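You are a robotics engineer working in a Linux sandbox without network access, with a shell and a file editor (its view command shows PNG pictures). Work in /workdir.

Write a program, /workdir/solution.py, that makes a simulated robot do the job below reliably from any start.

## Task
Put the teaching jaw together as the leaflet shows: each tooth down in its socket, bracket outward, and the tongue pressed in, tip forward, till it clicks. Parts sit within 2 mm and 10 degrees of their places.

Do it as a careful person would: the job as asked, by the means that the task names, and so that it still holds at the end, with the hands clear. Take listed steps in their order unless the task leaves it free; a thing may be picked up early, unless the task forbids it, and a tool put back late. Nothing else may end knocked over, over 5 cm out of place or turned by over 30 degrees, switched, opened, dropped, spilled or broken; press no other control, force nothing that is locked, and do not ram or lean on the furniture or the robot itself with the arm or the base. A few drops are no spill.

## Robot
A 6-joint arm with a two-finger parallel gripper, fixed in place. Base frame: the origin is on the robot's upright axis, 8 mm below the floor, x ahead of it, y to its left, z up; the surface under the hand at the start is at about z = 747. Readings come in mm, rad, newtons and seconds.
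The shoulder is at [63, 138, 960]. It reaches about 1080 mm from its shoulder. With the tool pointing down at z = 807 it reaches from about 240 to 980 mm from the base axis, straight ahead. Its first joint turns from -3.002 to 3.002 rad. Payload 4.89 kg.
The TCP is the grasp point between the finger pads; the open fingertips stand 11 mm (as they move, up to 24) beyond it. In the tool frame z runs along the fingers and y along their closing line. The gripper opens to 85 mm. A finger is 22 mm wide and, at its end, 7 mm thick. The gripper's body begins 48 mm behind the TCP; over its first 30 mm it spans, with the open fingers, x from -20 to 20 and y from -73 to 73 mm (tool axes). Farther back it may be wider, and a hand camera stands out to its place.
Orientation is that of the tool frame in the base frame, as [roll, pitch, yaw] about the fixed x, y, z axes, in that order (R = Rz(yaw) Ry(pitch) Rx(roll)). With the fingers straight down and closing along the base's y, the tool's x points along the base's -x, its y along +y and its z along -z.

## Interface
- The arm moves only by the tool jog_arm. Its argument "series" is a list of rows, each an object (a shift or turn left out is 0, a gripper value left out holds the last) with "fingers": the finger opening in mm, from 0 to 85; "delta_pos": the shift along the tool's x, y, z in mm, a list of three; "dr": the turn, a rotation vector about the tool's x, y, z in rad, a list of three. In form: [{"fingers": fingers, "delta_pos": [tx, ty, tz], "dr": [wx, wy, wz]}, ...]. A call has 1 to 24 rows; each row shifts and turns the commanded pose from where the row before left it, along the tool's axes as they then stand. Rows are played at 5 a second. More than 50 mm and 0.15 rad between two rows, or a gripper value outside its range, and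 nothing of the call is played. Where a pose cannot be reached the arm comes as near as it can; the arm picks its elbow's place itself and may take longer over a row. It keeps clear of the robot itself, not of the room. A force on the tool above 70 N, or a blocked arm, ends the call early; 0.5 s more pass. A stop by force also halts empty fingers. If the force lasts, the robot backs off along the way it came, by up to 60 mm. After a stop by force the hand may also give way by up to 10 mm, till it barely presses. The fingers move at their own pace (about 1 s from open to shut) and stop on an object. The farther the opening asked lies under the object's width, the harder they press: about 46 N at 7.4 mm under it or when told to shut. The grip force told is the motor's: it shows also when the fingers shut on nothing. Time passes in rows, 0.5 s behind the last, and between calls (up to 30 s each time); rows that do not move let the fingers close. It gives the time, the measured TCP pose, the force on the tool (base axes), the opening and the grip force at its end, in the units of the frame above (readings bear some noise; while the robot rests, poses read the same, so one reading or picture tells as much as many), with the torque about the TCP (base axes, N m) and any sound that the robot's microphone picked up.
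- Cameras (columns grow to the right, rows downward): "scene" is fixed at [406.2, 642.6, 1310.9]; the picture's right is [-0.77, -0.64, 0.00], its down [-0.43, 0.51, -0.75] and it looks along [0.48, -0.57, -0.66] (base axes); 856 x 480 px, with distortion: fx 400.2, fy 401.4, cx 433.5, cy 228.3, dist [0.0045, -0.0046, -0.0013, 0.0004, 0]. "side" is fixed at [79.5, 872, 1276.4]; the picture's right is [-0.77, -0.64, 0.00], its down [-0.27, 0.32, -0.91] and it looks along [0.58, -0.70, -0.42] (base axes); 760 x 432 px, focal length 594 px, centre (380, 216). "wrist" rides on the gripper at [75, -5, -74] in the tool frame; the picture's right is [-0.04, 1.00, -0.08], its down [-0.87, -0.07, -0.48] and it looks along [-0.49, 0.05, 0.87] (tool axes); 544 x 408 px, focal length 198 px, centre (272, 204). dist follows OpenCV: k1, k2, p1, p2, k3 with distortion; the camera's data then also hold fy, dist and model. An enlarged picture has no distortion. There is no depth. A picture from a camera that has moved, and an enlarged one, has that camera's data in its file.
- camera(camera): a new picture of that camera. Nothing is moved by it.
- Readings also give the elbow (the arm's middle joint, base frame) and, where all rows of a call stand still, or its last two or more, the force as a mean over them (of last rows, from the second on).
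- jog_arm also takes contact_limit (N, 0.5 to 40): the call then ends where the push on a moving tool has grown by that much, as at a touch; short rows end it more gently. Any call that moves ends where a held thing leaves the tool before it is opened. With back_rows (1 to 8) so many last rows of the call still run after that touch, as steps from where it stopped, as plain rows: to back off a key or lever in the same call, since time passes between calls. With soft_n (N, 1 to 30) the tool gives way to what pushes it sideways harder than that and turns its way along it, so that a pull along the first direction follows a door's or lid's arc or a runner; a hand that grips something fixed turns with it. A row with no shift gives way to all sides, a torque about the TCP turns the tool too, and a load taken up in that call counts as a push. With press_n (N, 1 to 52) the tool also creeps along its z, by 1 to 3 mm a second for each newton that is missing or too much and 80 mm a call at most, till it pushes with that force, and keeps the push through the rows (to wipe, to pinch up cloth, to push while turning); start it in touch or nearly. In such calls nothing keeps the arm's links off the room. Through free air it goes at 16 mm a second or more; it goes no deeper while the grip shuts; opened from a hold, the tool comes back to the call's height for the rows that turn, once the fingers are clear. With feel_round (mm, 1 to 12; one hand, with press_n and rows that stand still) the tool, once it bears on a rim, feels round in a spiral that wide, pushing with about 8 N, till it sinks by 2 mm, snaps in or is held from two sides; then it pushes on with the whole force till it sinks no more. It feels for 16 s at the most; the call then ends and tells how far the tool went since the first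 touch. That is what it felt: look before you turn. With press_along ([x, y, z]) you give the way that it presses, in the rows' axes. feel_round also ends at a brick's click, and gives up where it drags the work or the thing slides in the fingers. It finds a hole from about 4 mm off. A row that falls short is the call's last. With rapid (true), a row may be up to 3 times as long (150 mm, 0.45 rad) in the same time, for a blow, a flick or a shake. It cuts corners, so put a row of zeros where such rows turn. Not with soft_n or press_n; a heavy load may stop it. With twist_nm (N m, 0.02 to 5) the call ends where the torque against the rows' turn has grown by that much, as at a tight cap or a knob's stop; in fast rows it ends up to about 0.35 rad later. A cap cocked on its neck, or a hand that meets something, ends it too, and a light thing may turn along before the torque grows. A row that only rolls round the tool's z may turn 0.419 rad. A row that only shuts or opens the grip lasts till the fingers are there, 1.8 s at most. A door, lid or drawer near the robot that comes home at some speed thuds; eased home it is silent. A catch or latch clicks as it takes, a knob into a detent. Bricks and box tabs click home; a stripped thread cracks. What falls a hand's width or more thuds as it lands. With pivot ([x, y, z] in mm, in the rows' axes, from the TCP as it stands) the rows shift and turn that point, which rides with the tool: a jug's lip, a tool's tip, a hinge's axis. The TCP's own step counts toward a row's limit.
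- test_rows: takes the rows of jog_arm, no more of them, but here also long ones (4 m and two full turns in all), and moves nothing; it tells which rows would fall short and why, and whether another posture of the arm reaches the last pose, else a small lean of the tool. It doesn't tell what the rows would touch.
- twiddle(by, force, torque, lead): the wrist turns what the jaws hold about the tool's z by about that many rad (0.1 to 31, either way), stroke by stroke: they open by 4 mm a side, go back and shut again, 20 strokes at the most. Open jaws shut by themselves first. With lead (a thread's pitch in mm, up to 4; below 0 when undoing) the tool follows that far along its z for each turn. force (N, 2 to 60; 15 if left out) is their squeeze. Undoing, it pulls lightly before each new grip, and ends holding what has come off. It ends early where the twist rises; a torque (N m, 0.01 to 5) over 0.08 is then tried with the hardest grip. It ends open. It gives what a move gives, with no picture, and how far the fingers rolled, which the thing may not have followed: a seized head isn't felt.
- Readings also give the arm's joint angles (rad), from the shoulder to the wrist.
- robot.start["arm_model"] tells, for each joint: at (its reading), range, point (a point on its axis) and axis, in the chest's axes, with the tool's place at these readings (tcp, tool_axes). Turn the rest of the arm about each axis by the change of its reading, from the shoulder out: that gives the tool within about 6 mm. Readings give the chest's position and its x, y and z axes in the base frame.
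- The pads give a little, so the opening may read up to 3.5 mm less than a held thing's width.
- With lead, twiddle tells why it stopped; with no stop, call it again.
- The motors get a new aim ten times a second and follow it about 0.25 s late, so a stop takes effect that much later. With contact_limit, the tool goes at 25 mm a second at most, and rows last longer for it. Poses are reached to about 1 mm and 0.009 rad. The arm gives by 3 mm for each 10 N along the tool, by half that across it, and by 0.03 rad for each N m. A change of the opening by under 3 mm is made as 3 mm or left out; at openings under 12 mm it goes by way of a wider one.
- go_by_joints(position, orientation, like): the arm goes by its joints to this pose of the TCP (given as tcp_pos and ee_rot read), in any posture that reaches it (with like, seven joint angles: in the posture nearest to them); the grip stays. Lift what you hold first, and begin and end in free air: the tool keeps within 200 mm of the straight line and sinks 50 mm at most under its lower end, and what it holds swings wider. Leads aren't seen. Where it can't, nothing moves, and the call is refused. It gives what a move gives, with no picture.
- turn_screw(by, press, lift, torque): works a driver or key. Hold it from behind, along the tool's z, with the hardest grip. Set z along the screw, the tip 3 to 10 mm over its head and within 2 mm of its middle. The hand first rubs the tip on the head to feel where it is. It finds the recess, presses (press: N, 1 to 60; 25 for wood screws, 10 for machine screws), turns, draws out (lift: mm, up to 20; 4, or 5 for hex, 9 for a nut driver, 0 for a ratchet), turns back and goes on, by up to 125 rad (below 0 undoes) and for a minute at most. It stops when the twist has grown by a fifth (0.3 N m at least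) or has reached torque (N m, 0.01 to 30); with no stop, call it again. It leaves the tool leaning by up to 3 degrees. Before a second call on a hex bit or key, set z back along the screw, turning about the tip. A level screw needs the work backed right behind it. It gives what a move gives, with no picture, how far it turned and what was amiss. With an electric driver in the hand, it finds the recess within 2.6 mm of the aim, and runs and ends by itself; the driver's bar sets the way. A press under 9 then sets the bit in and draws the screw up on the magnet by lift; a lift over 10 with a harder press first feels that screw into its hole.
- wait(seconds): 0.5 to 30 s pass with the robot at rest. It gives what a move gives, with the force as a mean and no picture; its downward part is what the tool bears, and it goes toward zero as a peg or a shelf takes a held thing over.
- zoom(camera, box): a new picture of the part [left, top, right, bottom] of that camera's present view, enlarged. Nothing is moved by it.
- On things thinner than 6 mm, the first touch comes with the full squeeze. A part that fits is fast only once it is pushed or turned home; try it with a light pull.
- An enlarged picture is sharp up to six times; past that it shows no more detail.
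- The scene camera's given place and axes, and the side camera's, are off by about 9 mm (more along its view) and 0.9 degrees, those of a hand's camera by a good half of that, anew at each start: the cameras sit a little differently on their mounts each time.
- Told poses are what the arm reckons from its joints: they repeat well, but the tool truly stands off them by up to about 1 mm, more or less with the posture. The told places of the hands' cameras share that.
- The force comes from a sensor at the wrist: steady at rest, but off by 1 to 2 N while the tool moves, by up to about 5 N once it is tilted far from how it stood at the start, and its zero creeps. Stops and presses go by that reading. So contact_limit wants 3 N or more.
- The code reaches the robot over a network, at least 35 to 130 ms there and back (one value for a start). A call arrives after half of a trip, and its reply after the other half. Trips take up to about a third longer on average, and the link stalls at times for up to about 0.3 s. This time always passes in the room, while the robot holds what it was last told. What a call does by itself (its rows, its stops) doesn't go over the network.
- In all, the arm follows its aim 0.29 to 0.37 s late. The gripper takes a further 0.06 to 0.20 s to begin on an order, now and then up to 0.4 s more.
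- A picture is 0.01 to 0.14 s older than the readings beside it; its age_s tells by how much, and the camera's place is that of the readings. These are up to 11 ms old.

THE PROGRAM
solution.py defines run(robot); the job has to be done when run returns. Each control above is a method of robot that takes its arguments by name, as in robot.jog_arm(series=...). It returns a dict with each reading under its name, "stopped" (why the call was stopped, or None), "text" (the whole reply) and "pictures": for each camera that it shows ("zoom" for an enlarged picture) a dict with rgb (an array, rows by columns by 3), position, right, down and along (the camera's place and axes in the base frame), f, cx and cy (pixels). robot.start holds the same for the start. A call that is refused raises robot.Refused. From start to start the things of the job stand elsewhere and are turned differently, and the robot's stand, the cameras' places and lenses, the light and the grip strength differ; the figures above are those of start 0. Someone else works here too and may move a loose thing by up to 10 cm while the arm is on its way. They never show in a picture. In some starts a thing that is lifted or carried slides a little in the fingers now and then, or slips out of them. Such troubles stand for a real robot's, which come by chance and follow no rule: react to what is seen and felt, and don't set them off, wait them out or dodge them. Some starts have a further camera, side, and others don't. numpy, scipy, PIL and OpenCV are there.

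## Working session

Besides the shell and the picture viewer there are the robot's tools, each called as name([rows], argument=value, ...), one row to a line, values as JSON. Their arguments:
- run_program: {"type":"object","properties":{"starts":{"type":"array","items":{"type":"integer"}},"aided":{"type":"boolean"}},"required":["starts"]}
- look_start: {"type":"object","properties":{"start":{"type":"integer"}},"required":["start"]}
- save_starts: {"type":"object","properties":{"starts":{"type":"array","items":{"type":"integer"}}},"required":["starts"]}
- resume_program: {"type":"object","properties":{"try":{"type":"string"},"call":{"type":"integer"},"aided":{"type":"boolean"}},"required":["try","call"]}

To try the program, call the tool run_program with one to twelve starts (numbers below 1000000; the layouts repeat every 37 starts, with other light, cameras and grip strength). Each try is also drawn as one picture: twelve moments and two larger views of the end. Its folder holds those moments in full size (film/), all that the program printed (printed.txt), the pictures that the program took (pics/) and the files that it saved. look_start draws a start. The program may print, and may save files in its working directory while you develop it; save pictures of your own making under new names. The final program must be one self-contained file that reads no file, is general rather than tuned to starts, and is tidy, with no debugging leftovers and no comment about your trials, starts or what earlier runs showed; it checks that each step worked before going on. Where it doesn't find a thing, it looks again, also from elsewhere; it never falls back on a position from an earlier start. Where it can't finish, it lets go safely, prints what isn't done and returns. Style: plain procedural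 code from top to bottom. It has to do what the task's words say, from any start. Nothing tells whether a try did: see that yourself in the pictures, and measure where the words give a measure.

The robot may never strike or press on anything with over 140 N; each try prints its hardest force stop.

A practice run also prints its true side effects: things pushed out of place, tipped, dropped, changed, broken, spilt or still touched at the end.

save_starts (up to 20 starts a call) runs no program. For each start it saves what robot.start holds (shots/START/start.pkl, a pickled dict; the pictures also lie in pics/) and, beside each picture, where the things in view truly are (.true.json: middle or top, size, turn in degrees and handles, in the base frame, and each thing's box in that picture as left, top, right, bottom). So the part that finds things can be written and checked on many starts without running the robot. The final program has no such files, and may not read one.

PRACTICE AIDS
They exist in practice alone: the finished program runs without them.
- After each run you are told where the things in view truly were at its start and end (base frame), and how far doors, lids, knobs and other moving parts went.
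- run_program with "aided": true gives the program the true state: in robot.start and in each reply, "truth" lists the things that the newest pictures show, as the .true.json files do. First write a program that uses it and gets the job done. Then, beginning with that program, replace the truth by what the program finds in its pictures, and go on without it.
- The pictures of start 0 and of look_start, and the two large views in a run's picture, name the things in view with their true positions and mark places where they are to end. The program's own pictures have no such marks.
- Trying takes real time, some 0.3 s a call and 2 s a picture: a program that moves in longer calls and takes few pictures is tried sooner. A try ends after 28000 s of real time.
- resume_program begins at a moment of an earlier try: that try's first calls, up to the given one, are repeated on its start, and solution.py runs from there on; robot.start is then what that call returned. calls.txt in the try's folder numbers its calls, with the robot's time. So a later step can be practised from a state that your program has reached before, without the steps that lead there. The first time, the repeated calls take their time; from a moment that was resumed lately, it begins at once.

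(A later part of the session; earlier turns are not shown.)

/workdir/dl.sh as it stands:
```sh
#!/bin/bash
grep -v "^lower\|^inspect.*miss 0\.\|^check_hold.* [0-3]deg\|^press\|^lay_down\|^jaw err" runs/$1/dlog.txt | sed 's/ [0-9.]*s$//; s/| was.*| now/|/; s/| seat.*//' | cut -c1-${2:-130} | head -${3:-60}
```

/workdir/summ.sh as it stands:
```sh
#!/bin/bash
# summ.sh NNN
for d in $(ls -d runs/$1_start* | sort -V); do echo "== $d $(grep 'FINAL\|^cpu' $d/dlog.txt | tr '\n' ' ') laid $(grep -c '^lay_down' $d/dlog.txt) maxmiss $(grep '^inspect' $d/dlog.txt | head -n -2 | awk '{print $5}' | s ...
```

```bash
cd /workdir && ./summ.sh 026 100 8
```

```text
== runs/026_start14 FINAL worst mm, yaw, tilt [1.8 3.1 2. ] cpu 42 pics 157 calls 468  laid 0 maxmiss 0.9
== runs/026_start17 FINAL worst mm, yaw, tilt [1.7 3.9 2. ] cpu 46 pics 159 calls 481  laid 1 maxmiss 0.8
== runs/026_start18 FINAL worst mm, yaw, tilt [1.4 2.  2. ] cpu 58 pics 161 calls 496  laid 1 maxmiss 0.8
best_push c210 #84 lean 0 shift [ 14.  -60.4   0. ] from [888.7  73.4 758.4] 10.8s
== runs/026_start19 FINAL worst mm, yaw, tilt [1.3 4.5 2. ] cpu 58 pics 198 calls 601  laid 3 maxmiss inf
  ! settle c224 #87 the premolar did not go home
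  ! insert c339 #124 stopped in row 10: the held thing left the tool; the commanded pose is now the 
== runs/026_start22 FINAL worst mm, yaw, tilt [1.6 2.  3. ] cpu 47 pics 158 calls 477  laid 1 maxmiss 1.0
== runs/026_start23 FINAL worst mm, yaw, tilt [2.  2.6 1. ] cpu 56 pics 156 calls 464  laid 0 maxmiss 0.8
best_push c352 #126 lean 36 shift [-18.1  18.7   0. ] from [879.6 508.6 749.5] 10.4s
== runs/026_start24 FINAL worst mm, yaw, tilt [2. 5. 1.] cpu 46 pics 162 calls 485  laid 0 maxmiss 1.0
== runs/026_start25 FINAL worst mm, yaw, tilt [1.2 4.6 5. ] cpu 54 pics 178 calls 517  laid 0 maxmiss 1.3
  ! lower c358 #132 stopped in row 6: the held thing left the tool; the commanded pose is now the me
  ! insert c353 #130 stopped in row 6: the held thing left the tool; the commanded pose is now the m
```

```bash
cd /workdir && c(){ sed 's/ [0-9.]*s$//; s/| was.*| now/|/; s/| seat.*//' | cut -c1-135; }; grep -B5 -A9 "did not go home" runs/026_start19/dlog.txt | c; echo; grep -A5 "! insert" runs/026_start19/dlog.txt | c; echo; grep -A5 "! insert" runs/026_start25/dlog.txt | c
```

```text
inspect c203 #81 miss 0.3 score 0.84 [ 0.1 -0.1 -0.2] 2deg | seen  d[-0.3  0.3  0.1] tilt 1/0 yaw 0 
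best_grasp c209 #84 premolar [667.3 -33.3 749.4] tilt 80: cost 3.7 lean 44 w 24.6 +14 y[ 0.4 -0.9 -0. ] z[-0.5 -0.3 -0.8] at [-0.8 -1.5
check_hold c217 #85 [-0.3 -0.2 -0.4] 1deg |  d[-0.5  0.5  0.2] tilt 1/1 yaw 164 | open 22.4
insert c215 #85 seat 6 lean 35 rel [-0.  -0.3  4.8] 0deg
inspect c224 #87 miss inf score 0.84 [ 0.3 -0.6 -0. ] 176deg | seen  d[ 1.5 -0.5 -0.1] tilt 4/0 yaw 0 
  ! settle c224 #87 the premolar did not go home
  ident #96 [683.6 341.  798. ] premolar 0.85  d[ 0.3 -1.6  0.1] tilt 4/0 yaw 1
survey c232 #90 lack [0, 0, 0, 0, 0, 0] racks 2
best_grasp c250 #99 premolar [684.7 342.5 798.1] tilt 5: cost 0.3 lean 0 w 23.9 +14 y[-0.  1.  0.] z[ 0.1  0.  -1. ] at [ 0.7 -0.5  2.1
check_hold c258 #100 [ 0.   0.5 -0.5] 2deg |  d[-0.1  1.2 -0.4] tilt 1/5 yaw 1 | open 22.4
insert c256 #100 seat 6 lean 3 rel [-0.1  0.7  5.4] 1deg
inspect c265 #102 miss 0.4 score 0.76 [ 0.3 -0.1 -0.1] 2deg | seen  d[-0.3  0.2 -0.2] tilt 2/0 yaw 0 
best_grasp c271 #105 premolar [844.5  90.7 783. ] tilt 1: cost 0.3 lean 0 w 23.9 +14 y[-0. -1. -0.] z[-0.  0. -1.] at [-0.2 -0.6  2.5]
check_hold c278 #106 [-0.2  0.4 -0.4] 1deg |  d[-0.3  0.6  0.6] tilt 0/2 yaw 0 | open 22.4
insert c277 #106 seat 7 lean 1 rel [ 0.3 -0.1  4.8] 0deg

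  ! insert c339 #124 stopped in row 10: the held thing left the tool; the commanded pose is now the measured one
  ident #131 [897.6 166.9 750. ] canine 0.86  d[-0.4 -0.8 -0.3] tilt 80/80 
survey c344 #125 lack [0, 0, 0, 0, 0, 0] racks 2
best_grasp c362 #134 canine [909.5 175.4 749.9] tilt 80: cost 11.0 lean 11 w 22.1 +14 y[0.5 0.8 0.2] z[ 0.8 -0.5  0. ] at [ 5.2 -3.7  7
insert c368 #135 seat None lean 11 rel False
  ident #136 [562.9 289.7 750.7] canine 0.87  d[-0.7 -0.3  0.1] tilt 81/82 

  ! insert c353 #130 stopped in row 6: the held thing left the tool; the commanded pose is now the measured one
  ident #139 [716.1  13.8 781.6] None
  ident #142 [522.2 243.7 749.5] incisor 0.83  d[ 0.4 -0.9 -0.1] tilt 82/83 
survey c363 #133 lack [0, 0, 0, 0, 0, 0] racks 2
best_grasp c388 #145 incisor [530.4 254.  745.3] tilt 83: cost 4.1 lean 33 w 18.2 +14 y[0.1 1.  0.2] z[ 0.8  0.1 -0.6] at [-0.9 -0.2  4
check_hold c395 #146 [ 0.2  0.1 -1.4] 0deg |  d[ 0.2 -0.3 -0.4] tilt 0/1 yaw 0 | open 15.9
```

run_program(starts=[26,27,30,32,34,35,6,20], aided=true)

```text
start 26: the program ran to its end; ended at 1255 s after 624 calls; force stops 0; side effects: none; picture: runs/027_start26/film.png
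truly, at the start (base frame, mm): teaching jaw middle [737.0, 316.0, 755.0], turned -86.0 degrees; incisor middle [620.0, 445.0, 736.0], turned -71.0 degrees; incisor middle [803.0, 676.0, 737.0], turned 154.0 degrees; incisor middle [592.0, 173.0, 736.0], turned 42.0 degrees; incisor middle [776.0, 129.0, 766.0], turned -104.0 degrees; canine tooth middle [834.0, 577.0, 768.0], turned -69.0 degrees; canine tooth middle [715.0, 75.0, 768.0], turned 85.0 degrees; premolar middle [778.0, 585.0, 765.0], turned -70.0 degrees; premolar middle [581.0, 206.0, 739.0], turned 91.0 degrees; premolar middle [826.0, 518.0, 764.0], turned 82.0 degrees; premolar middle [830.0, 192.0, 739.0], turned 1.0 degrees; large molar middle [541.0, 450.0, 755.0], turned -112.0 degrees; large molar middle [772.0, 70.0, 765.0], turned -84.0 degrees; small molar middle [720.0, 133.0, 764.0], turned 63.0 degrees; small molar middle [769.0, 527.0, 763.0], turned -8.0 degrees; model tongue middle [831.0, 62.0, 771.0], turned 175.0 degrees
truly, at the end (base frame, mm): teaching jaw middle [737.0, 316.0, 755.0], turned -86.0 degrees; incisor middle [673.0, 303.0, 781.0], turned -72.0 degrees; incisor middle [672.0, 321.0, 781.0], turned -98.0 degrees; incisor middle [681.0, 286.0, 781.0], turned -55.0 degrees; incisor middle [678.0, 338.0, 781.0], turned -117.0 degrees; canine tooth middle [690.0, 355.0, 784.0], turned -135.0 degrees; canine tooth middle [696.0, 271.0, 784.0], turned -38.0 degrees; premolar middle [728.0, 379.0, 780.0], turned -156.0 degrees; premolar middle [715.0, 260.0, 780.0], turned -23.0 degrees; premolar middle [708.0, 369.0, 780.0], turned -144.0 degrees; premolar middle [736.0, 251.0, 780.0], turned -16.0 degrees; large molar middle [765.0, 245.0, 779.0], turned -8.0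 degrees; large molar middle [756.0, 389.0, 779.0], turned -164.0 degrees; small molar middle [797.0, 243.0, 778.0], turned 1.0 degrees; small molar middle [788.0, 395.0, 778.0], turned -174.0 degrees; model tongue middle [941.0, -9.0, 754.0], turned -149.0 degrees
Looking again, since stopped in row 5: the held thing left the tool; the commanded pose is now the measured one.
Looking again, since stopped in row 5: the held thing left the tool; the commanded pose is now the measured one.
Looking again, since the fingers missed the tongue.
Looking again, since the fingers missed the tongue.
Looking again, since the fingers missed the tongue.
Looking again, since the fingers missed the tongue.
Looking again, since the fingers missed the tongue.
Not in place: tongue

start 27: the program ran to its end; ended at 905 s after 483 calls; force stops 0; side effects: none; picture: runs/027_start27/film.png
truly, at the start (base frame, mm): teaching jaw middle [613.0, 330.0, 775.0], turned -170.0 degrees; incisor middle [653.0, 463.0, 756.0], turned 18.0 degrees; incisor middle [686.0, 708.0, 756.0], turned -118.0 degrees; incisor middle [531.0, 89.0, 785.0], turned 90.0 degrees; incisor middle [648.0, 150.0, 785.0], turned -86.0 degrees; canine tooth middle [657.0, 610.0, 789.0], turned 71.0 degrees; canine tooth middle [590.0, 89.0, 789.0], turned 78.0 degrees; premolar middle [599.0, 610.0, 785.0], turned -99.0 degrees; premolar middle [481.0, 245.0, 758.0], turned 92.0 degrees; premolar middle [657.0, 549.0, 784.0], turned -95.0 degrees; premolar middle [711.0, 215.0, 758.0], turned -37.0 degrees; large molar middle [540.0, 609.0, 783.0], turned 90.0 degrees; large molar middle [648.0, 90.0, 784.0], turned -82.0 degrees; small molar middle [589.0, 150.0, 784.0], turned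 -180.0 degrees; small molar middle [599.0, 549.0, 784.0], turned -113.0 degrees; model tongue middle [710.0, 86.0, 792.0], turned -180.0 degrees
truly, at the end (base frame, mm): teaching jaw middle [613.0, 330.0, 775.0], turned -170.0 degrees; incisor middle [592.0, 394.0, 801.0], turned -157.0 degrees; incisor middle [610.0, 397.0, 801.0], turned 174.0 degrees; incisor middle [576.0, 384.0, 801.0], turned -134.0 degrees; incisor middle [629.0, 393.0, 801.0], turned 160.0 degrees; canine tooth middle [647.0, 382.0, 804.0], turned 148.0 degrees; canine tooth middle [563.0, 368.0, 804.0], turned -119.0 degrees; premolar middle [677.0, 347.0, 800.0], turned 120.0 degrees; premolar middle [553.0, 347.0, 800.0], turned -110.0 degrees; premolar middle [664.0, 366.0, 800.0], turned 131.0 degrees; premolar middle [547.0, 324.0, 800.0], turned -101.0 degrees; large molar middle [690.0, 319.0, 799.0], turned 110.0 degrees; large molar middle [543.0, 294.0, 799.0], turned -91.0 degrees; small molar middle [545.0, 260.0, 799.0], turned -83.0 degrees; small molar middle [700.0, 287.0, 799.0], turned 103.0 degrees; model tongue middle [618.0, 301.0, 792.0], turned -170.0 degrees
The jaw is put together.

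start 30: the program ran to its end; ended at 2027 s after 992 calls; force stops 0; side effects: none; picture: runs/027_start30/film.png
truly, at the start (base frame, mm): teaching jaw middle [673.0, 389.0, 774.0], turned 71.0 degrees; incisor middle [585.0, 607.0, 784.0], turned -92.0 degrees; incisor middle [771.0, 646.0, 784.0], turned -92.0 degrees; incisor middle [600.0, 48.0, 754.0], turned 111.0 degrees; incisor middle [690.0, 192.0, 784.0], turned -105.0 degrees; canine tooth middle [712.0, 654.0, 788.0], turned -111.0 degrees; canine tooth middle [619.0, 143.0, 789.0], turned -129.0 degrees; premolar middle [652.0, 661.0, 785.0], turned -111.0 degrees; premolar middle [829.0, 143.0, 756.0], turned 59.0 degrees; premolar middle [704.0, 592.0, 783.0], turned -97.0 degrees; premolar middle [751.0, 194.0, 785.0], turned -80.0 degrees; large molar middle [464.0, 515.0, 774.0], turned -106.0 degrees; large molar middle [678.0, 131.0, 782.0], turned 79.0 degrees; small molar middle [631.0, 204.0, 783.0], turned 61.0 degrees; small molar middle [645.0, 600.0, 782.0], turned -7.0 degrees; model tongue middle [739.0, 116.0, 791.0], turned 169.0 degrees
truly, at the end (base frame, mm): teaching jaw middle [583.0, 387.0, 774.0], turned 69.0 degrees; incisor middle [585.0, 606.0, 784.0], turned -94.0 degrees; incisor middle [771.0, 646.0, 784.0], turned -93.0 degrees; incisor middle [600.0, 48.0, 754.0], turned 111.0 degrees; incisor middle [690.0, 192.0, 784.0], turned -105.0 degrees; canine tooth middle [643.0, 412.0, 804.0], turned 117.0 degrees; canine tooth middle [619.0, 143.0, 789.0], turned -130.0 degrees; premolar middle [564.0, 322.0, 799.0], turned 1.0 degrees; premolar middle [629.0, 432.0, 799.0], turned 129.0 degrees; premolar middle [612.0, 449.0, 799.0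], turned 139.0 degrees; premolar middle [588.0, 324.0, 799.0], turned 8.0 degrees; large molar middle [587.0, 467.0, 798.0], turned 147.0 degrees; large molar middle [534.0, 325.0, 798.0], turned -9.0 degrees; small molar middle [500.0, 332.0, 798.0], turned -18.0 degrees; small molar middle [557.0, 483.0, 798.0], turned 155.0 degrees; model tongue middle [739.0, 116.0, 791.0], turned 169.0 degrees
Looking again, since no loose canine was found.
Looking again, since no loose canine was found.
Looking again, since no loose canine was found.
Looking again, since no loose canine was found.
Looking again, since no loose canine was found.
Looking again, since no loose canine was found.
Looking again, since no loose canine was found.
Not in place: incisor, incisor, incisor, incisor, canine, tongue

start 32: the program ran to its end; ended at 954 s after 505 calls; force stops 0; side effects: none; picture: runs/027_start32/film.png
truly, at the start (base frame, mm): teaching jaw middle [652.0, 270.0, 766.0], turned -95.0 degrees; incisor middle [583.0, 419.0, 748.0], turned 91.0 degrees; incisor middle [828.0, 510.0, 775.0], turned 63.0 degrees; incisor middle [617.0, -50.0, 775.0], turned -70.0 degrees; incisor middle [711.0, 32.0, 775.0], turned 99.0 degrees; canine tooth middle [777.0, 531.0, 779.0], turned -99.0 degrees; canine tooth middle [671.0, -37.0, 779.0], turned -47.0 degrees; premolar middle [725.0, 552.0, 774.0], turned 70.0 degrees; premolar middle [539.0, 110.0, 750.0], turned -55.0 degrees; premolar middle [755.0, 478.0, 775.0], turned 75.0 degrees; premolar middle [839.0, 33.0, 750.0], turned 44.0 degrees; large molar middle [674.0, 574.0, 775.0], turned -96.0 degrees; large molar middle [725.0, -24.0, 774.0], turned 107.0 degrees; small molar middle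 [657.0, 19.0, 774.0], turned 114.0 degrees; small molar middle [703.0, 499.0, 774.0], turned -136.0 degrees; model tongue middle [783.0, -13.0, 782.0], turned -164.0 degrees
truly, at the end (base frame, mm): teaching jaw middle [652.0, 270.0, 766.0], turned -95.0 degrees; incisor middle [588.0, 267.0, 791.0], turned -83.0 degrees; incisor middle [598.0, 301.0, 791.0], turned -123.0 degrees; incisor middle [590.0, 285.0, 791.0], turned -107.0 degrees; incisor middle [593.0, 250.0, 791.0], turned -62.0 degrees; canine tooth middle [605.0, 234.0, 794.0], turned -47.0 degrees; canine tooth middle [612.0, 315.0, 794.0], turned -143.0 degrees; premolar middle [652.0, 334.0, 790.0], turned -168.0 degrees; premolar middle [631.0, 326.0, 790.0], turned -156.0 degrees; premolar middle [641.0, 208.0, 790.0], turned -26.0 degrees; premolar middle [622.0, 219.0, 790.0], turned -34.0 degrees; large molar middle [680.0, 338.0, 789.0], turned -173.0 degrees; large molar middle [668.0, 197.0, 789.0], turned -16.0 degrees; small molar middle [699.0, 191.0, 788.0], turned -8.0 degrees; small molar middle [712.0, 340.0, 788.0], turned 178.0 degrees; model tongue middle [680.0, 268.0, 782.0], turned -97.0 degrees
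The jaw is put together.

start 34: the program ran to its end; ended at 949 s after 498 calls; force stops 0; side effects: none; picture: runs/027_start34/film.png
truly, at the start (base frame, mm): teaching jaw middle [677.0, 267.0, 775.0], turned -89.0 degrees; incisor middle [512.0, 186.0, 755.0], turned -37.0 degrees; incisor middle [761.0, 619.0, 755.0], turned 91.0 degrees; incisor middle [528.0, 75.0, 755.0], turned 92.0 degrees; incisor middle [715.0, 81.0, 786.0], turned -91.0 degrees; canine tooth middle [693.0, 543.0, 788.0], turned 91.0 degrees; canine tooth middle [664.0, 11.0, 789.0], turned -97.0 degrees; premolar middle [633.0, 542.0, 784.0], turned 91.0 degrees; premolar middle [835.0, -21.0, 758.0], turned 24.0 degrees; premolar middle [695.0, 481.0, 784.0], turned 64.0 degrees; premolar middle [826.0, 330.0, 758.0], turned -8.0 degrees; large molar middle [501.0, 374.0, 775.0], turned 97.0 degrees; large molar middle [723.0, 19.0, 783.0], turned 103.0 degrees; small molar middle [655.0, 72.0, 784.0], turned -172.0 degrees; small molar middle [635.0, 479.0, 783.0], turned -95.0 degrees; model tongue middle [786.0, 24.0, 792.0], turned 8.0 degrees
truly, at the end (base frame, mm): teaching jaw middle [677.0, 267.0, 775.0], turned -89.0 degrees; incisor middle [609.0, 256.0, 802.0], turned -78.0 degrees; incisor middle [616.0, 239.0, 802.0], turned -57.0 degrees; incisor middle [608.0, 276.0, 802.0], turned -103.0 degrees; incisor middle [615.0, 293.0, 802.0], turned -119.0 degrees; canine tooth middle [629.0, 310.0, 805.0], turned -137.0 degrees; canine tooth middle [631.0, 223.0, 805.0], turned -36.0 degrees; premolar middle [670.0, 335.0, 801.0], turned -157.0 degrees; premolar middle [650.0, 209.0, 801.0], turned -28.0 degrees; premolar middle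 [648.0, 324.0, 801.0], turned -150.0 degrees; premolar middle [672.0, 200.0, 801.0], turned -19.0 degrees; large molar middle [702.0, 191.0, 800.0], turned -10.0 degrees; large molar middle [699.0, 344.0, 800.0], turned -167.0 degrees; small molar middle [737.0, 188.0, 799.0], turned -3.0 degrees; small molar middle [734.0, 349.0, 799.0], turned -176.0 degrees; model tongue middle [707.0, 268.0, 792.0], turned -89.0 degrees
The jaw is put together.

start 35: the program ran to its end; ended at 1130 s after 576 calls; force stops 0; side effects: none; picture: runs/027_start35/film.png
truly, at the start (base frame, mm): teaching jaw middle [718.0, 259.0, 761.0], turned -82.0 degrees; incisor middle [659.0, 421.0, 743.0], turned -115.0 degrees; incisor middle [841.0, 618.0, 743.0], turned 129.0 degrees; incisor middle [666.0, 149.0, 743.0], turned -10.0 degrees; incisor middle [769.0, 27.0, 772.0], turned -82.0 degrees; canine tooth middle [757.0, 522.0, 774.0], turned -94.0 degrees; canine tooth middle [712.0, -29.0, 774.0], turned -98.0 degrees; premolar middle [707.0, 546.0, 770.0], turned -109.0 degrees; premolar middle [764.0, 127.0, 745.0], turned 148.0 degrees; premolar middle [732.0, 469.0, 770.0], turned 65.0 degrees; premolar middle [849.0, 294.0, 745.0], turned 156.0 degrees; large molar middle [523.0, 426.0, 761.0], turned -67.0 degrees; large molar middle [768.0, -30.0, 771.0], turned -112.0 degrees; small molar middle [713.0, 28.0, 769.0], turned -99.0 degrees; small molar middle [682.0, 493.0, 769.0], turned -93.0 degrees; model tongue middle [826.0, -35.0, 777.0], turned -1.0 degrees
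truly, at the end (base frame, mm): teaching jaw middle [718.0, 259.0, 761.0], turned -82.0 degrees; incisor middle [654.0, 259.0, 786.0], turned -91.0 degrees; incisor middle [666.0, 226.0, 786.0], turned -51.0 degrees; incisor middle [657.0, 242.0, 786.0], turned -70.0 degrees; incisor middle [659.0, 276.0, 786.0], turned -113.0 degrees; canine tooth middle [681.0, 212.0, 789.0], turned -34.0 degrees; canine tooth middle [669.0, 293.0, 789.0], turned -130.0 degrees; premolar middle [704.0, 321.0, 785.0], turned -149.0 degrees; premolar middle [701.0, 203.0, 785.0], turned -21.0 degrees; premolar middle [685.0, 309.0, 785.0], turned -140.0 degrees; premolar middle [722.0, 196.0, 785.0], turned -12.0 degrees; large molar middle [750.0, 193.0, 784.0], turned -3.0 degrees; large molar middle [730.0, 332.0, 784.0], turned -160.0 degrees; small molar middle [761.0, 341.0, 784.0], turned -169.0 degrees; small molar middle [783.0, 193.0, 784.0], turned 5.0 degrees; model tongue middle [746.0, 263.0, 777.0], turned -82.0 degrees
Looking again, since the incisor did not go home.
Looking again, since the hand met something on its way to the incisor.
The jaw is put together.

start 6: the program ran to its end; ended at 1025 s after 520 calls; force stops 0; side effects: none; picture: runs/027_start6/film.png
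truly, at the start (base frame, mm): teaching jaw middle [582.0, 335.0, 773.0], turned -173.0 degrees; incisor middle [415.0, 507.0, 754.0], turned -112.0 degrees; incisor middle [639.0, 693.0, 754.0], turned 32.0 degrees; incisor middle [463.0, 187.0, 754.0], turned -42.0 degrees; incisor middle [660.0, 142.0, 783.0], turned 106.0 degrees; canine tooth middle [605.0, 575.0, 786.0], turned -77.0 degrees; canine tooth middle [610.0, 75.0, 787.0], turned -111.0 degrees; premolar middle [548.0, 572.0, 782.0], turned -92.0 degrees; premolar middle [488.0, 156.0, 756.0], turned -109.0 degrees; premolar middle [608.0, 516.0, 784.0], turned 78.0 degrees; premolar middle [727.0, 399.0, 756.0], turned 48.0 degrees; large molar middle [491.0, 569.0, 781.0], turned 93.0 degrees; large molar middle [667.0, 83.0, 782.0], turned 108.0 degrees; small molar middle [603.0, 134.0, 780.0], turned -77.0 degrees; small molar middle [551.0, 513.0, 781.0], turned -96.0 degrees; model tongue middle [727.0, 87.0, 789.0], turned -173.0 degrees
truly, at the end (base frame, mm): teaching jaw middle [582.0, 335.0, 773.0], turned -173.0 degrees; incisor middle [565.0, 399.0, 799.0], turned -161.0 degrees; incisor middle [583.0, 401.0, 799.0], turned 175.0 degrees; incisor middle [549.0, 390.0, 799.0], turned -142.0 degrees; incisor middle [601.0, 396.0, 799.0], turned 155.0 degrees; canine tooth middle [535.0, 374.0, 801.0], turned -127.0 degrees; canine tooth middle [618.0, 385.0, 801.0], turned 139.0 degrees; premolar middle [646.0, 348.0, 797.0], turned 118.0 degrees; premolar middle [634.0, 368.0, 797.0], turned 126.0 degrees; premolar middle [517.0, 332.0, 797.0], turned -103.0 degrees; premolar middle [524.0, 354.0, 797.0], turned -113.0 degrees; large molar middle [657.0, 321.0, 797.0], turned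 109.0 degrees; large molar middle [513.0, 303.0, 797.0], turned -93.0 degrees; small molar middle [513.0, 270.0, 796.0], turned -87.0 degrees; small molar middle [665.0, 289.0, 796.0], turned 100.0 degrees; model tongue middle [586.0, 306.0, 789.0], turned -173.0 degrees
The jaw is put together.

start 20: the program ran to its end; ended at 985 s after 511 calls; force stops 0; side effects: none; picture: runs/027_start20/film.png
truly, at the start (base frame, mm): teaching jaw middle [696.0, 401.0, 772.0], turned -91.0 degrees; incisor middle [898.0, 656.0, 753.0], turned -173.0 degrees; incisor middle [783.0, 664.0, 783.0], turned -89.0 degrees; incisor middle [581.0, 292.0, 753.0], turned 150.0 degrees; incisor middle [755.0, 212.0, 782.0], turned -81.0 degrees; canine tooth middle [725.0, 672.0, 786.0], turned 109.0 degrees; canine tooth middle [700.0, 147.0, 785.0], turned -83.0 degrees; premolar middle [667.0, 680.0, 781.0], turned -93.0 degrees; premolar middle [584.0, 229.0, 755.0], turned 101.0 degrees; premolar middle [717.0, 612.0, 781.0], turned 77.0 degrees; premolar middle [824.0, 394.0, 755.0], turned -75.0 degrees; large molar middle [532.0, 524.0, 772.0], turned -105.0 degrees; large molar middle [759.0, 151.0, 782.0], turned 83.0 degrees; small molar middle [696.0, 208.0, 781.0], turned -105.0 degrees; small molar middle [659.0, 620.0, 781.0], turned -75.0 degrees; model tongue middle [821.0, 151.0, 789.0], turned 4.0 degrees
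truly, at the end (base frame, mm): teaching jaw middle [696.0, 401.0, 772.0], turned -91.0 degrees; incisor middle [637.0, 429.0, 798.0], turned -120.0 degrees; incisor middle [636.0, 375.0, 798.0], turned -61.0 degrees; incisor middle [629.0, 393.0, 798.0], turned -80.0 degrees; incisor middle [629.0, 411.0, 798.0], turned -102.0 degrees; canine tooth middle [649.0, 359.0, 802.0], turned -43.0 degrees; canine tooth middle [651.0, 445.0, 802.0], turned -139.0 degrees; premolar middle [690.0, 335.0, 797.0], turned -21.0 degrees; premolar middle [668.0, 345.0, 797.0], turned -30.0 degrees; premolar middle [692.0, 467.0, 797.0], turned -163.0 degrees; premolar middle [670.0, 458.0, 797.0], turned -151.0 degrees; large molar middle [718.0, 326.0, 796.0], turned -12.0 degrees; large molar middle [720.0, 475.0, 796.0], turned -169.0 degrees; small molar middle [752.0, 321.0, 796.0], turned -4.0 degrees; small molar middle [754.0, 479.0, 796.0], turned -178.0 degrees; model tongue middle [725.0, 401.0, 789.0], turned -91.0 degrees
Looking again, since the premolar did not go home.
The jaw is put together.
```

```bash
cd /workdir && ./summ.sh 027 100 8
```

```text
== runs/027_start6 FINAL worst mm, yaw, tilt [1.4 1.7 0. ] cpu 84 pics 167 calls 520  laid 1 maxmiss 0.7
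best_push c216 #87 lean 0 shift [-32.5 -52.8   0. ] from [490.5 144.7 758.4] 15.0s
best_push c248 #96 lean 9 shift [-32.5 -52.8   0. ] from [489.4 140.6 758.5] 14.3s
== runs/027_start20 FINAL worst mm, yaw, tilt [1.6 2.9 2. ] cpu 63 pics 171 calls 511  laid 0 maxmiss inf
  ! settle c221 #87 the premolar did not go home
best_push c393 #141 lean 46 shift [-17.9 -59.4   0. ] from [887.1 657.8 755.3] 6.5s
== runs/027_start26 FINAL worst mm, yaw, tilt [371.8  63.   91. ] cpu 95 pics 221 calls 624  laid 0 maxmiss 1.0
  ! insert c377 #133 stopped in row 5: the held thing left the tool; the commanded pose is now the m
  ! insert c449 #156 stopped in row 5: the held thing left the tool; the commanded pose is now the m
best_push c472 #166 lean 0 shift [ 14.  -60.4   0. ] from [899.4  36.8 753.1] 22.0s
  ! pick c483 #169 the fingers missed the tongue
  ! pick c512 #180 the fingers missed the tongue
  ! pick c541 #191 the fingers missed the tongue
  ! pick c570 #202 the fingers missed the tongue
  ! pick c606 #216 the fingers missed the tongue
== runs/027_start27 FINAL worst mm, yaw, tilt [1.8 5.4 0. ] cpu 70 pics 164 calls 483  laid 0 maxmiss 1.2
best_push c209 #84 lean 0 shift [62.  0.  0.] from [722.5 214.9 760.4] 13.9s
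pick c262 #99 MOVED 0.3s
pick c270 #103 MOVED 0.3s
== runs/027_start30 FINAL worst mm, yaw, tilt [336.2 174.6   0. ] cpu 261 pics 435 calls 992  laid 0 maxmiss 0.5
jaw_unmoved c274 #128 NO 0.0s
fit_jaw c277 #130 FAILED 0.0s
  ident #271 [1093.9  -28.6  759.4] small molar 0.54 WRONG model tongue d[ 357.2 -120.5  -50.3] tilt
  ident #274 [1110.7   29.7  759.1] large molar 0.53 WRONG model tongue d[362.  -77.1 -25.6] tilt 38
  ident #283 [1148.8  -34.   758.8] large molar 0.54 WRONG model tongue d[ 382.8 -128.1  -30.9] tilt
pick c726 #310 MOVED 0.7s
  ident #388 [1087.3  245.6  759.2] large molar 0.57 WRONG model tongue d[373.7 137.4 -32.4] tilt 62
== runs/027_start32 FINAL worst mm, yaw, tilt [1.5 3.9 1. ] cpu 57 pics 173 calls 505  laid 0 maxmiss 1.1
pick c189 #78 MOVED 0.4s
pick c261 #100 MOVED 0.3s
pick c270 #104 MOVED 0.4s
pick c340 #126 MOVED 0.3s
pick c434 #154 MOVED 0.3s
== runs/027_start34 FINAL worst mm, yaw, tilt [1.6 5.6 5. ] cpu 54 pics 165 calls 498  laid 2 maxmiss 1.2
== runs/027_start35 FINAL worst mm, yaw, tilt [1.9 2.5 0. ] cpu 71 pics 202 calls 576  laid 0 maxmiss 2.1
pick c258 #99 MOVED 0.3s
pick c266 #103 MOVED 0.3s
pick c336 #125 MOVED 0.3s
press c404 #146 False 0.4s
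  ! settle c400 #144 the incisor did not go home
  ident #158 [1138.3  -87.3  749.2] large molar 0.58 WRONG model tongue d[316.7 -48.2 -25.4] tilt 66
  ! pick c463 #170 the hand met something on its way to the incisor
```

```bash
cd /workdir && ls && ls src && wc -l src/*.py && ./dl.sh 027_start30 220 150
```

```text
build.py
c1.py
c2.py
c3.py
cal.pkl
cal5.pkl
cal6.pkl
core.py
dev.py
dev0.py
dl.sh
e.py
ed.py
g1.py
items.pkl
items2.pkl
j1.py
j2.py
j3.py
j4.py
j5.py
j6.py
k1.py
k2.py
k3.py
k4.py
k5.py
k6.py
k7.py
l1.py
l2.py
l3.py
leaf.pkl
m1.py
m2.py
m3.py
m4.py
m5.py
m6.py
m7.py
m8.py
m9.py
mkres.py
mont.py
n1.py
n2.py
n3.py
n4.py
n5.py
n6.py
n7.py
n8.py
pics
rp.py
runs
sh.py
shapes.pkl
shots
solution.py
src
start0
summ.sh
t1.py
t2.py
t3.py
t4.py
tab.py
tmp
base0.py
devtail.py
e1.py
e2.py
e3.py
e4.py
e5.py
e6.py
e7.py
f_tmp.py
hooks.py
p10_run.py
p1_geom.py
p2_parts.py
p3_arm.py
p4_pics.py
p5_jaw.py
p6_room.py
p7_fit.py
p8_plan.py
p9_do.py
v_tmp.py
x_drag.py
x_mid.py
x_short.py
    94 src/base0.py
    47 src/devtail.py
    23 src/e1.py
    28 src/e2.py
    38 src/e3.py
    40 src/e4.py
    53 src/e5.py
    63 src/e6.py
    49 src/e7.py
    92 src/f_tmp.py
    60 src/hooks.py
    54 src/p10_run.py
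   107 src/p1_geom.py
   137 src/p2_parts.py
   188 src/p3_arm.py
   114 src/p4_pics.py
   143 src/p5_jaw.py
    99 src/p6_room.py
   282 src/p7_fit.py
   210 src/p8_plan.py
   295 src/p9_do.py
    46 src/v_tmp.py
    27 src/x_drag.py
     2 src/x_mid.py
     2 src/x_short.py
  2293 total
  ident #15 [738.9 112.  795.3] tongue 0.93  d[ 0.4 -0.4  0.4] tilt 0/0 yaw 0
  ident #18 [603.6  40.9 759.7] None
  ident #21 [678.  130.5 794.8] large molar 0.64  d[0.9 0.2 0.3] tilt 1/0 yaw 0
  ident #24 [620.4 143.6 795.1] None
  ident #27 [828.4 144.6 758.1] premolar 0.83  d[ 0.2 -0.1  0.7] tilt 80/80 
  ident #30 [688.5 190.4 794.3] None
  ident #33 [750.8 192.4 795.6] premolar 0.72  d[-0.7 -0.7  0.7] tilt 0/0 yaw 0
  ident #36 [631.4 203.1 795.2] None
  ident #39 [460.5 502.4 759.1] large molar 0.80  d[-0.4  0.4 -0.2] tilt 0/0 yaw 0
  ident #42 [703.8 591.9 795.1] premolar 0.84  d[ 0.7 -0.2  0.1] tilt 3/0 yaw 0
  ident #45 [644.  599.5 795.5] small molar 0.78  d[-2.  -0.7  0.6] tilt 6/0 yaw 0
  ident #48 [584.7 606.  794.3] incisor 0.68  d[-1.   0.1  0.1] tilt 1/0 yaw 0
  ident #51 [771.  646.6 794. ] None
  ident #54 [710.1 654.  794.2] canine 0.74  d[-0.6  0.4  0.6] tilt 2/0 yaw -1
  ident #57 [654.3 660.5 794.2] premolar 0.85  d[0.9 0.6 0.2] tilt 4/0 yaw 0
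  ident #60 [617.6 332.6 811.7] None
survey c21 #9 lack [1, 0, 0, 1, 3, 0] racks 2
  ident #69 [1141.    43.2  759.8] None
  ident #72 [598.4  51.5 759.2] incisor 0.60  d[ 1.3 -0.1  0.4] tilt 82/83 
  ident #75 [617.5 141.5 795.4] None
  ident #78 [689.  192.1 794.7] None
  ident #81 [629.8 203.6 794.7] None
  ident #84 [657.5 431.2 793.2] None
  ident #87 [778.6 642.9 794.3] incisor 0.61  d[-0.1  0.3  0.6] tilt 0/0 yaw 0
  ident #90 [1118.4   -7.1  758.8] None
  ident #93 [1150.3   65.8  758.9] None
survey c132 #63 lack [1, 0, 0, 1, 1, 0] racks 2
  ident #102 [620.4 140.8 795.2] None
  ident #105 [688.2 194.3 795.5] None
  ident #108 [631.6 203.2 793.7] small molar 0.64  d[-0.1 -1.3  0.7] tilt 2/0 yaw 0
  ident #111 [507.3 306.1 759.3] None
  ident #114 [636.5 318.1 809.8] None
  ident #117 [667.7 399.5 793.9] None
  ident #120 [500.8 432.3 759.8] None
  ident #123 [545.4 502.3 758.8] None
survey c203 #96 lack [0, 0, 0, 1, 1, 0] racks 2
best_grasp c265 #126 small molar [644.5 599.7 794.6] tilt 7: cost 0.3 lean 0 w 29.3 +14 y[ 0.  1. -0.] z[ 0.1 -0.  -1. ] at [ 0.8 -1.   3.9]
jaw_unmoved c274 #128 NO
fit_jaw c277 #130 FAILED
fit_jaw c285 #134 moved [-90.  -2.   0.] -2.0deg
insert c271 #127 seat 12 lean 4 rel [-0.  -0.1  5. ] 0deg
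best_grasp c301 #139 small molar [630.4 203.5 795.8] tilt 3: cost 0.2 lean 0 w 29.2 +14 y[ 0.  1. -0.] z[ 0. -0. -1.] at [ 0.3 -0.8  4.6]
insert c307 #140 seat 13 lean 1 rel [-0.2 -0.4  5.6] 0deg
best_grasp c321 #145 large molar [464.4 515.1 785.8] tilt 1: cost 0.2 lean 0 w 33.1 +14 y[-0.  1.  0.] z[ 0.  0. -1.] at [ 0.1 -0.6  1.5]
insert c327 #146 seat 10 lean 1 rel [0.  0.2 5.5] 0deg
best_grasp c342 #151 large molar [678.  131.2 794.2] tilt 1: cost 1.1 lean 0 w 33.1 +8 y[0. 1. 0.] z[-0.  0. -1.] at [-0.1 -0.5  1.4]
insert c348 #152 seat 11 lean 1 rel [ 0.3 -0.6  5.1] 0deg
best_grasp c362 #157 premolar [829.4 154.8 758.8] tilt 80: cost 3.3 lean 22 w 26.3 +14 y[ 0.1 -1.  -0. ] z[ 0.8  0.1 -0.5] at [ 4.8 -0.4  8.4]
insert c368 #158 seat 6 lean 58 rel [0.3 0.2 5.4] 0deg
best_grasp c382 #163 premolar [751.  193.4 797.8] tilt 1: cost 0.3 lean 0 w 26.0 +14 y[-0. -1. -0.] z[-0.  0. -1.] at [-0.  -0.6  5.1]
insert c388 #164 seat 7 lean 2 rel [-0.1 -0.2  4.2] 0deg
best_grasp c402 #169 premolar [704.6 591.9 795.2] tilt 4: cost 1.7 lean 0 w 26.4 +14 y[-0.   1.  -0.1] z[-0.  -0.1 -1. ] at [-0.  -1.1  4.6]
insert c409 #170 seat 8 lean 4 rel [-0.2 -0.8  4.6] 0deg
best_grasp c424 #175 premolar [652.5 661.  797.3] tilt 5: cost 1.7 lean 0 w 26.4 +14 y[ 0.   1.  -0.1] z[ 0.1 -0.1 -1. ] at [ 0.4 -1.1  4.5]
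insert c431 #176 seat 9 lean 5 rel [-1.7  1.9  8.1] 1deg
best_grasp c445 #181 canine [711.9 653.7 800.5] tilt 2: cost 1.6 lean 11 w 24.2 +14 y[ 0.  1. -0.] z[-0.2 -0.  -1. ] at [-4.1 -0.9  9.6]
insert c451 #182 seat 4 lean 9 rel [-0.2 -0.4  5.1] 0deg
  ident #194 [615.5 140.7 794.2] None
  ident #197 [688.4 191.3 794.3] None
survey c470 #188 lack [0, 0, 0, 1, 1, 0] racks 2
  ident #206 [620.4 139.2 794. ] None
  ident #209 [690.9 194.4 793.8] None
survey c494 #200 lack [0, 0, 0, 1, 1, 0] racks 2
  ident #218 [615.9 142.2 795. ] None
  ident #221 [687.5 194.3 794.1] None
survey c518 #212 lack [0, 0, 0, 1, 1, 0] racks 2
  ident #231 [625.1 140.  794.2] None
  ident #234 [689.1 191.3 793.7] None
survey c546 #225 lack [0, 0, 0, 1, 1, 0] racks 2
  ident #243 [618.  140.5 794.5] None
  ident #246 [689.4 191.4 794.8] None
survey c571 #237 lack [0, 0, 0, 1, 1, 0] racks 2
  ident #255 [615.2 141.7 795.7] None
  ident #258 [690.8 191.5 794.5] None
  ident #261 [304.1 576.8 758.8] None
survey c595 #249 lack [0, 0, 0, 1, 1, 0] racks 2
  ident #271 [1093.9  -28.6  759.4] small molar 0.54 WRONG model tongue d[ 357.2 -120.5  -50.3] tilt 11/0 yaw -79
  ident #274 [1110.7   29.7  759.1] large molar 0.53 WRONG model tongue d[362.  -77.1 -25.6] tilt 38/0 yaw -74
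  ident #277 [619.9 142.4 794.7] None
  ident #280 [691.  193.6 794. ] None
  ident #283 [1148.8  -34.   758.8] large molar 0.54 WRONG model tongue d[ 382.8 -128.1  -30.9] tilt 9/0 yaw -119
survey c631 #265 lack [0, 0, 0, 1, 1, 0] racks 2
  ident #292 [615.2 145.9 794.4] canine 0.53  d[-0.5 -0.4  0.3] tilt 1/0 yaw 0
  ident #295 [688.6 191.  794.5] None
survey c676 #286 lack [0, 0, 0, 0, 1, 0] racks 2
  ident #304 [688.9 191.1 794.2] None
  ident #307 [530.6 488.6 787. ] None
survey c701 #298 lack [0, 0, 0, 0, 1, 0] racks 2
best_grasp c726 #310 canine [619.1 142.4 801.2] tilt 1: cost 1.3 lean 0 w 24.2 +14 y[-0.  1. -0.] z[-0. -0. -1.] at [ 2.9 -0.9  8. ]
  ident #311 [619.1 142.4 801.2] None
pick c726 #310 MOVED
  ident #321 [619.8 144.6 794.7] None
  ident #324 [690.5 191.  794. ] None
survey c738 #315 lack [0, 0, 0, 1, 1, 0] racks 2
  ident #333 [613.6 143.1 795. ] None
  ident #336 [687.1 193.4 794.2] None
survey c762 #327 lack [0, 0, 0, 1, 1, 0] racks 2
  ident #345 [627.  140.8 793.9] None
  ident #348 [689.6 191.9 794.3] None
survey c787 #339 lack [0, 0, 0, 1, 1, 0] racks 2
  ident #358 [617.2 146.1 793.8] None
  ident #361 [689.2 194.8 794.1] None
survey c815 #352 lack [0, 0, 0, 1, 1, 0] racks 2
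  ident #370 [615.4 140.9 794.2] None
  ident #373 [688.8 191.5 795.7] None
survey c839 #364 lack [0, 0, 0, 1, 1, 0] racks 2
  ident #382 [620.  143.5 795.3] None
  ident #385 [690.8 194.1 795.3] None
  ident #388 [1087.3  245.6  759.2] large molar 0.57 WRONG model tongue d[373.7 137.4 -32.4] tilt 62/0 yaw 156
survey c864 #376 lack [0, 0, 0, 1, 1, 0] racks 2
  ident #398 [617.6 143.9 794.1] None
  ident #401 [687.9 194.4 794.7] None
survey c899 #392 lack [0, 0, 0, 1, 1, 0] racks 2
  ident #410 [623.6 140.2 794.7] None
  ident #413 [689.  191.2 793.7] None
  ident #416 [273.5 276.5 759. ] None
  ident #419 [808.2 675.3 794.5] None
survey c923 #404 lack [0, 0, 0, 1, 1, 0] racks 2
  ident #428 [618.9 144.7 794.8] None
  ident #431 [689.9 194.7 793.9] None
survey c963 #422 lack [0, 0, 0, 1, 1, 0] racks 2
FINAL worst mm, yaw, tilt [336.2 174.6   0. ]
cpu 261 pics 435 calls 992
```

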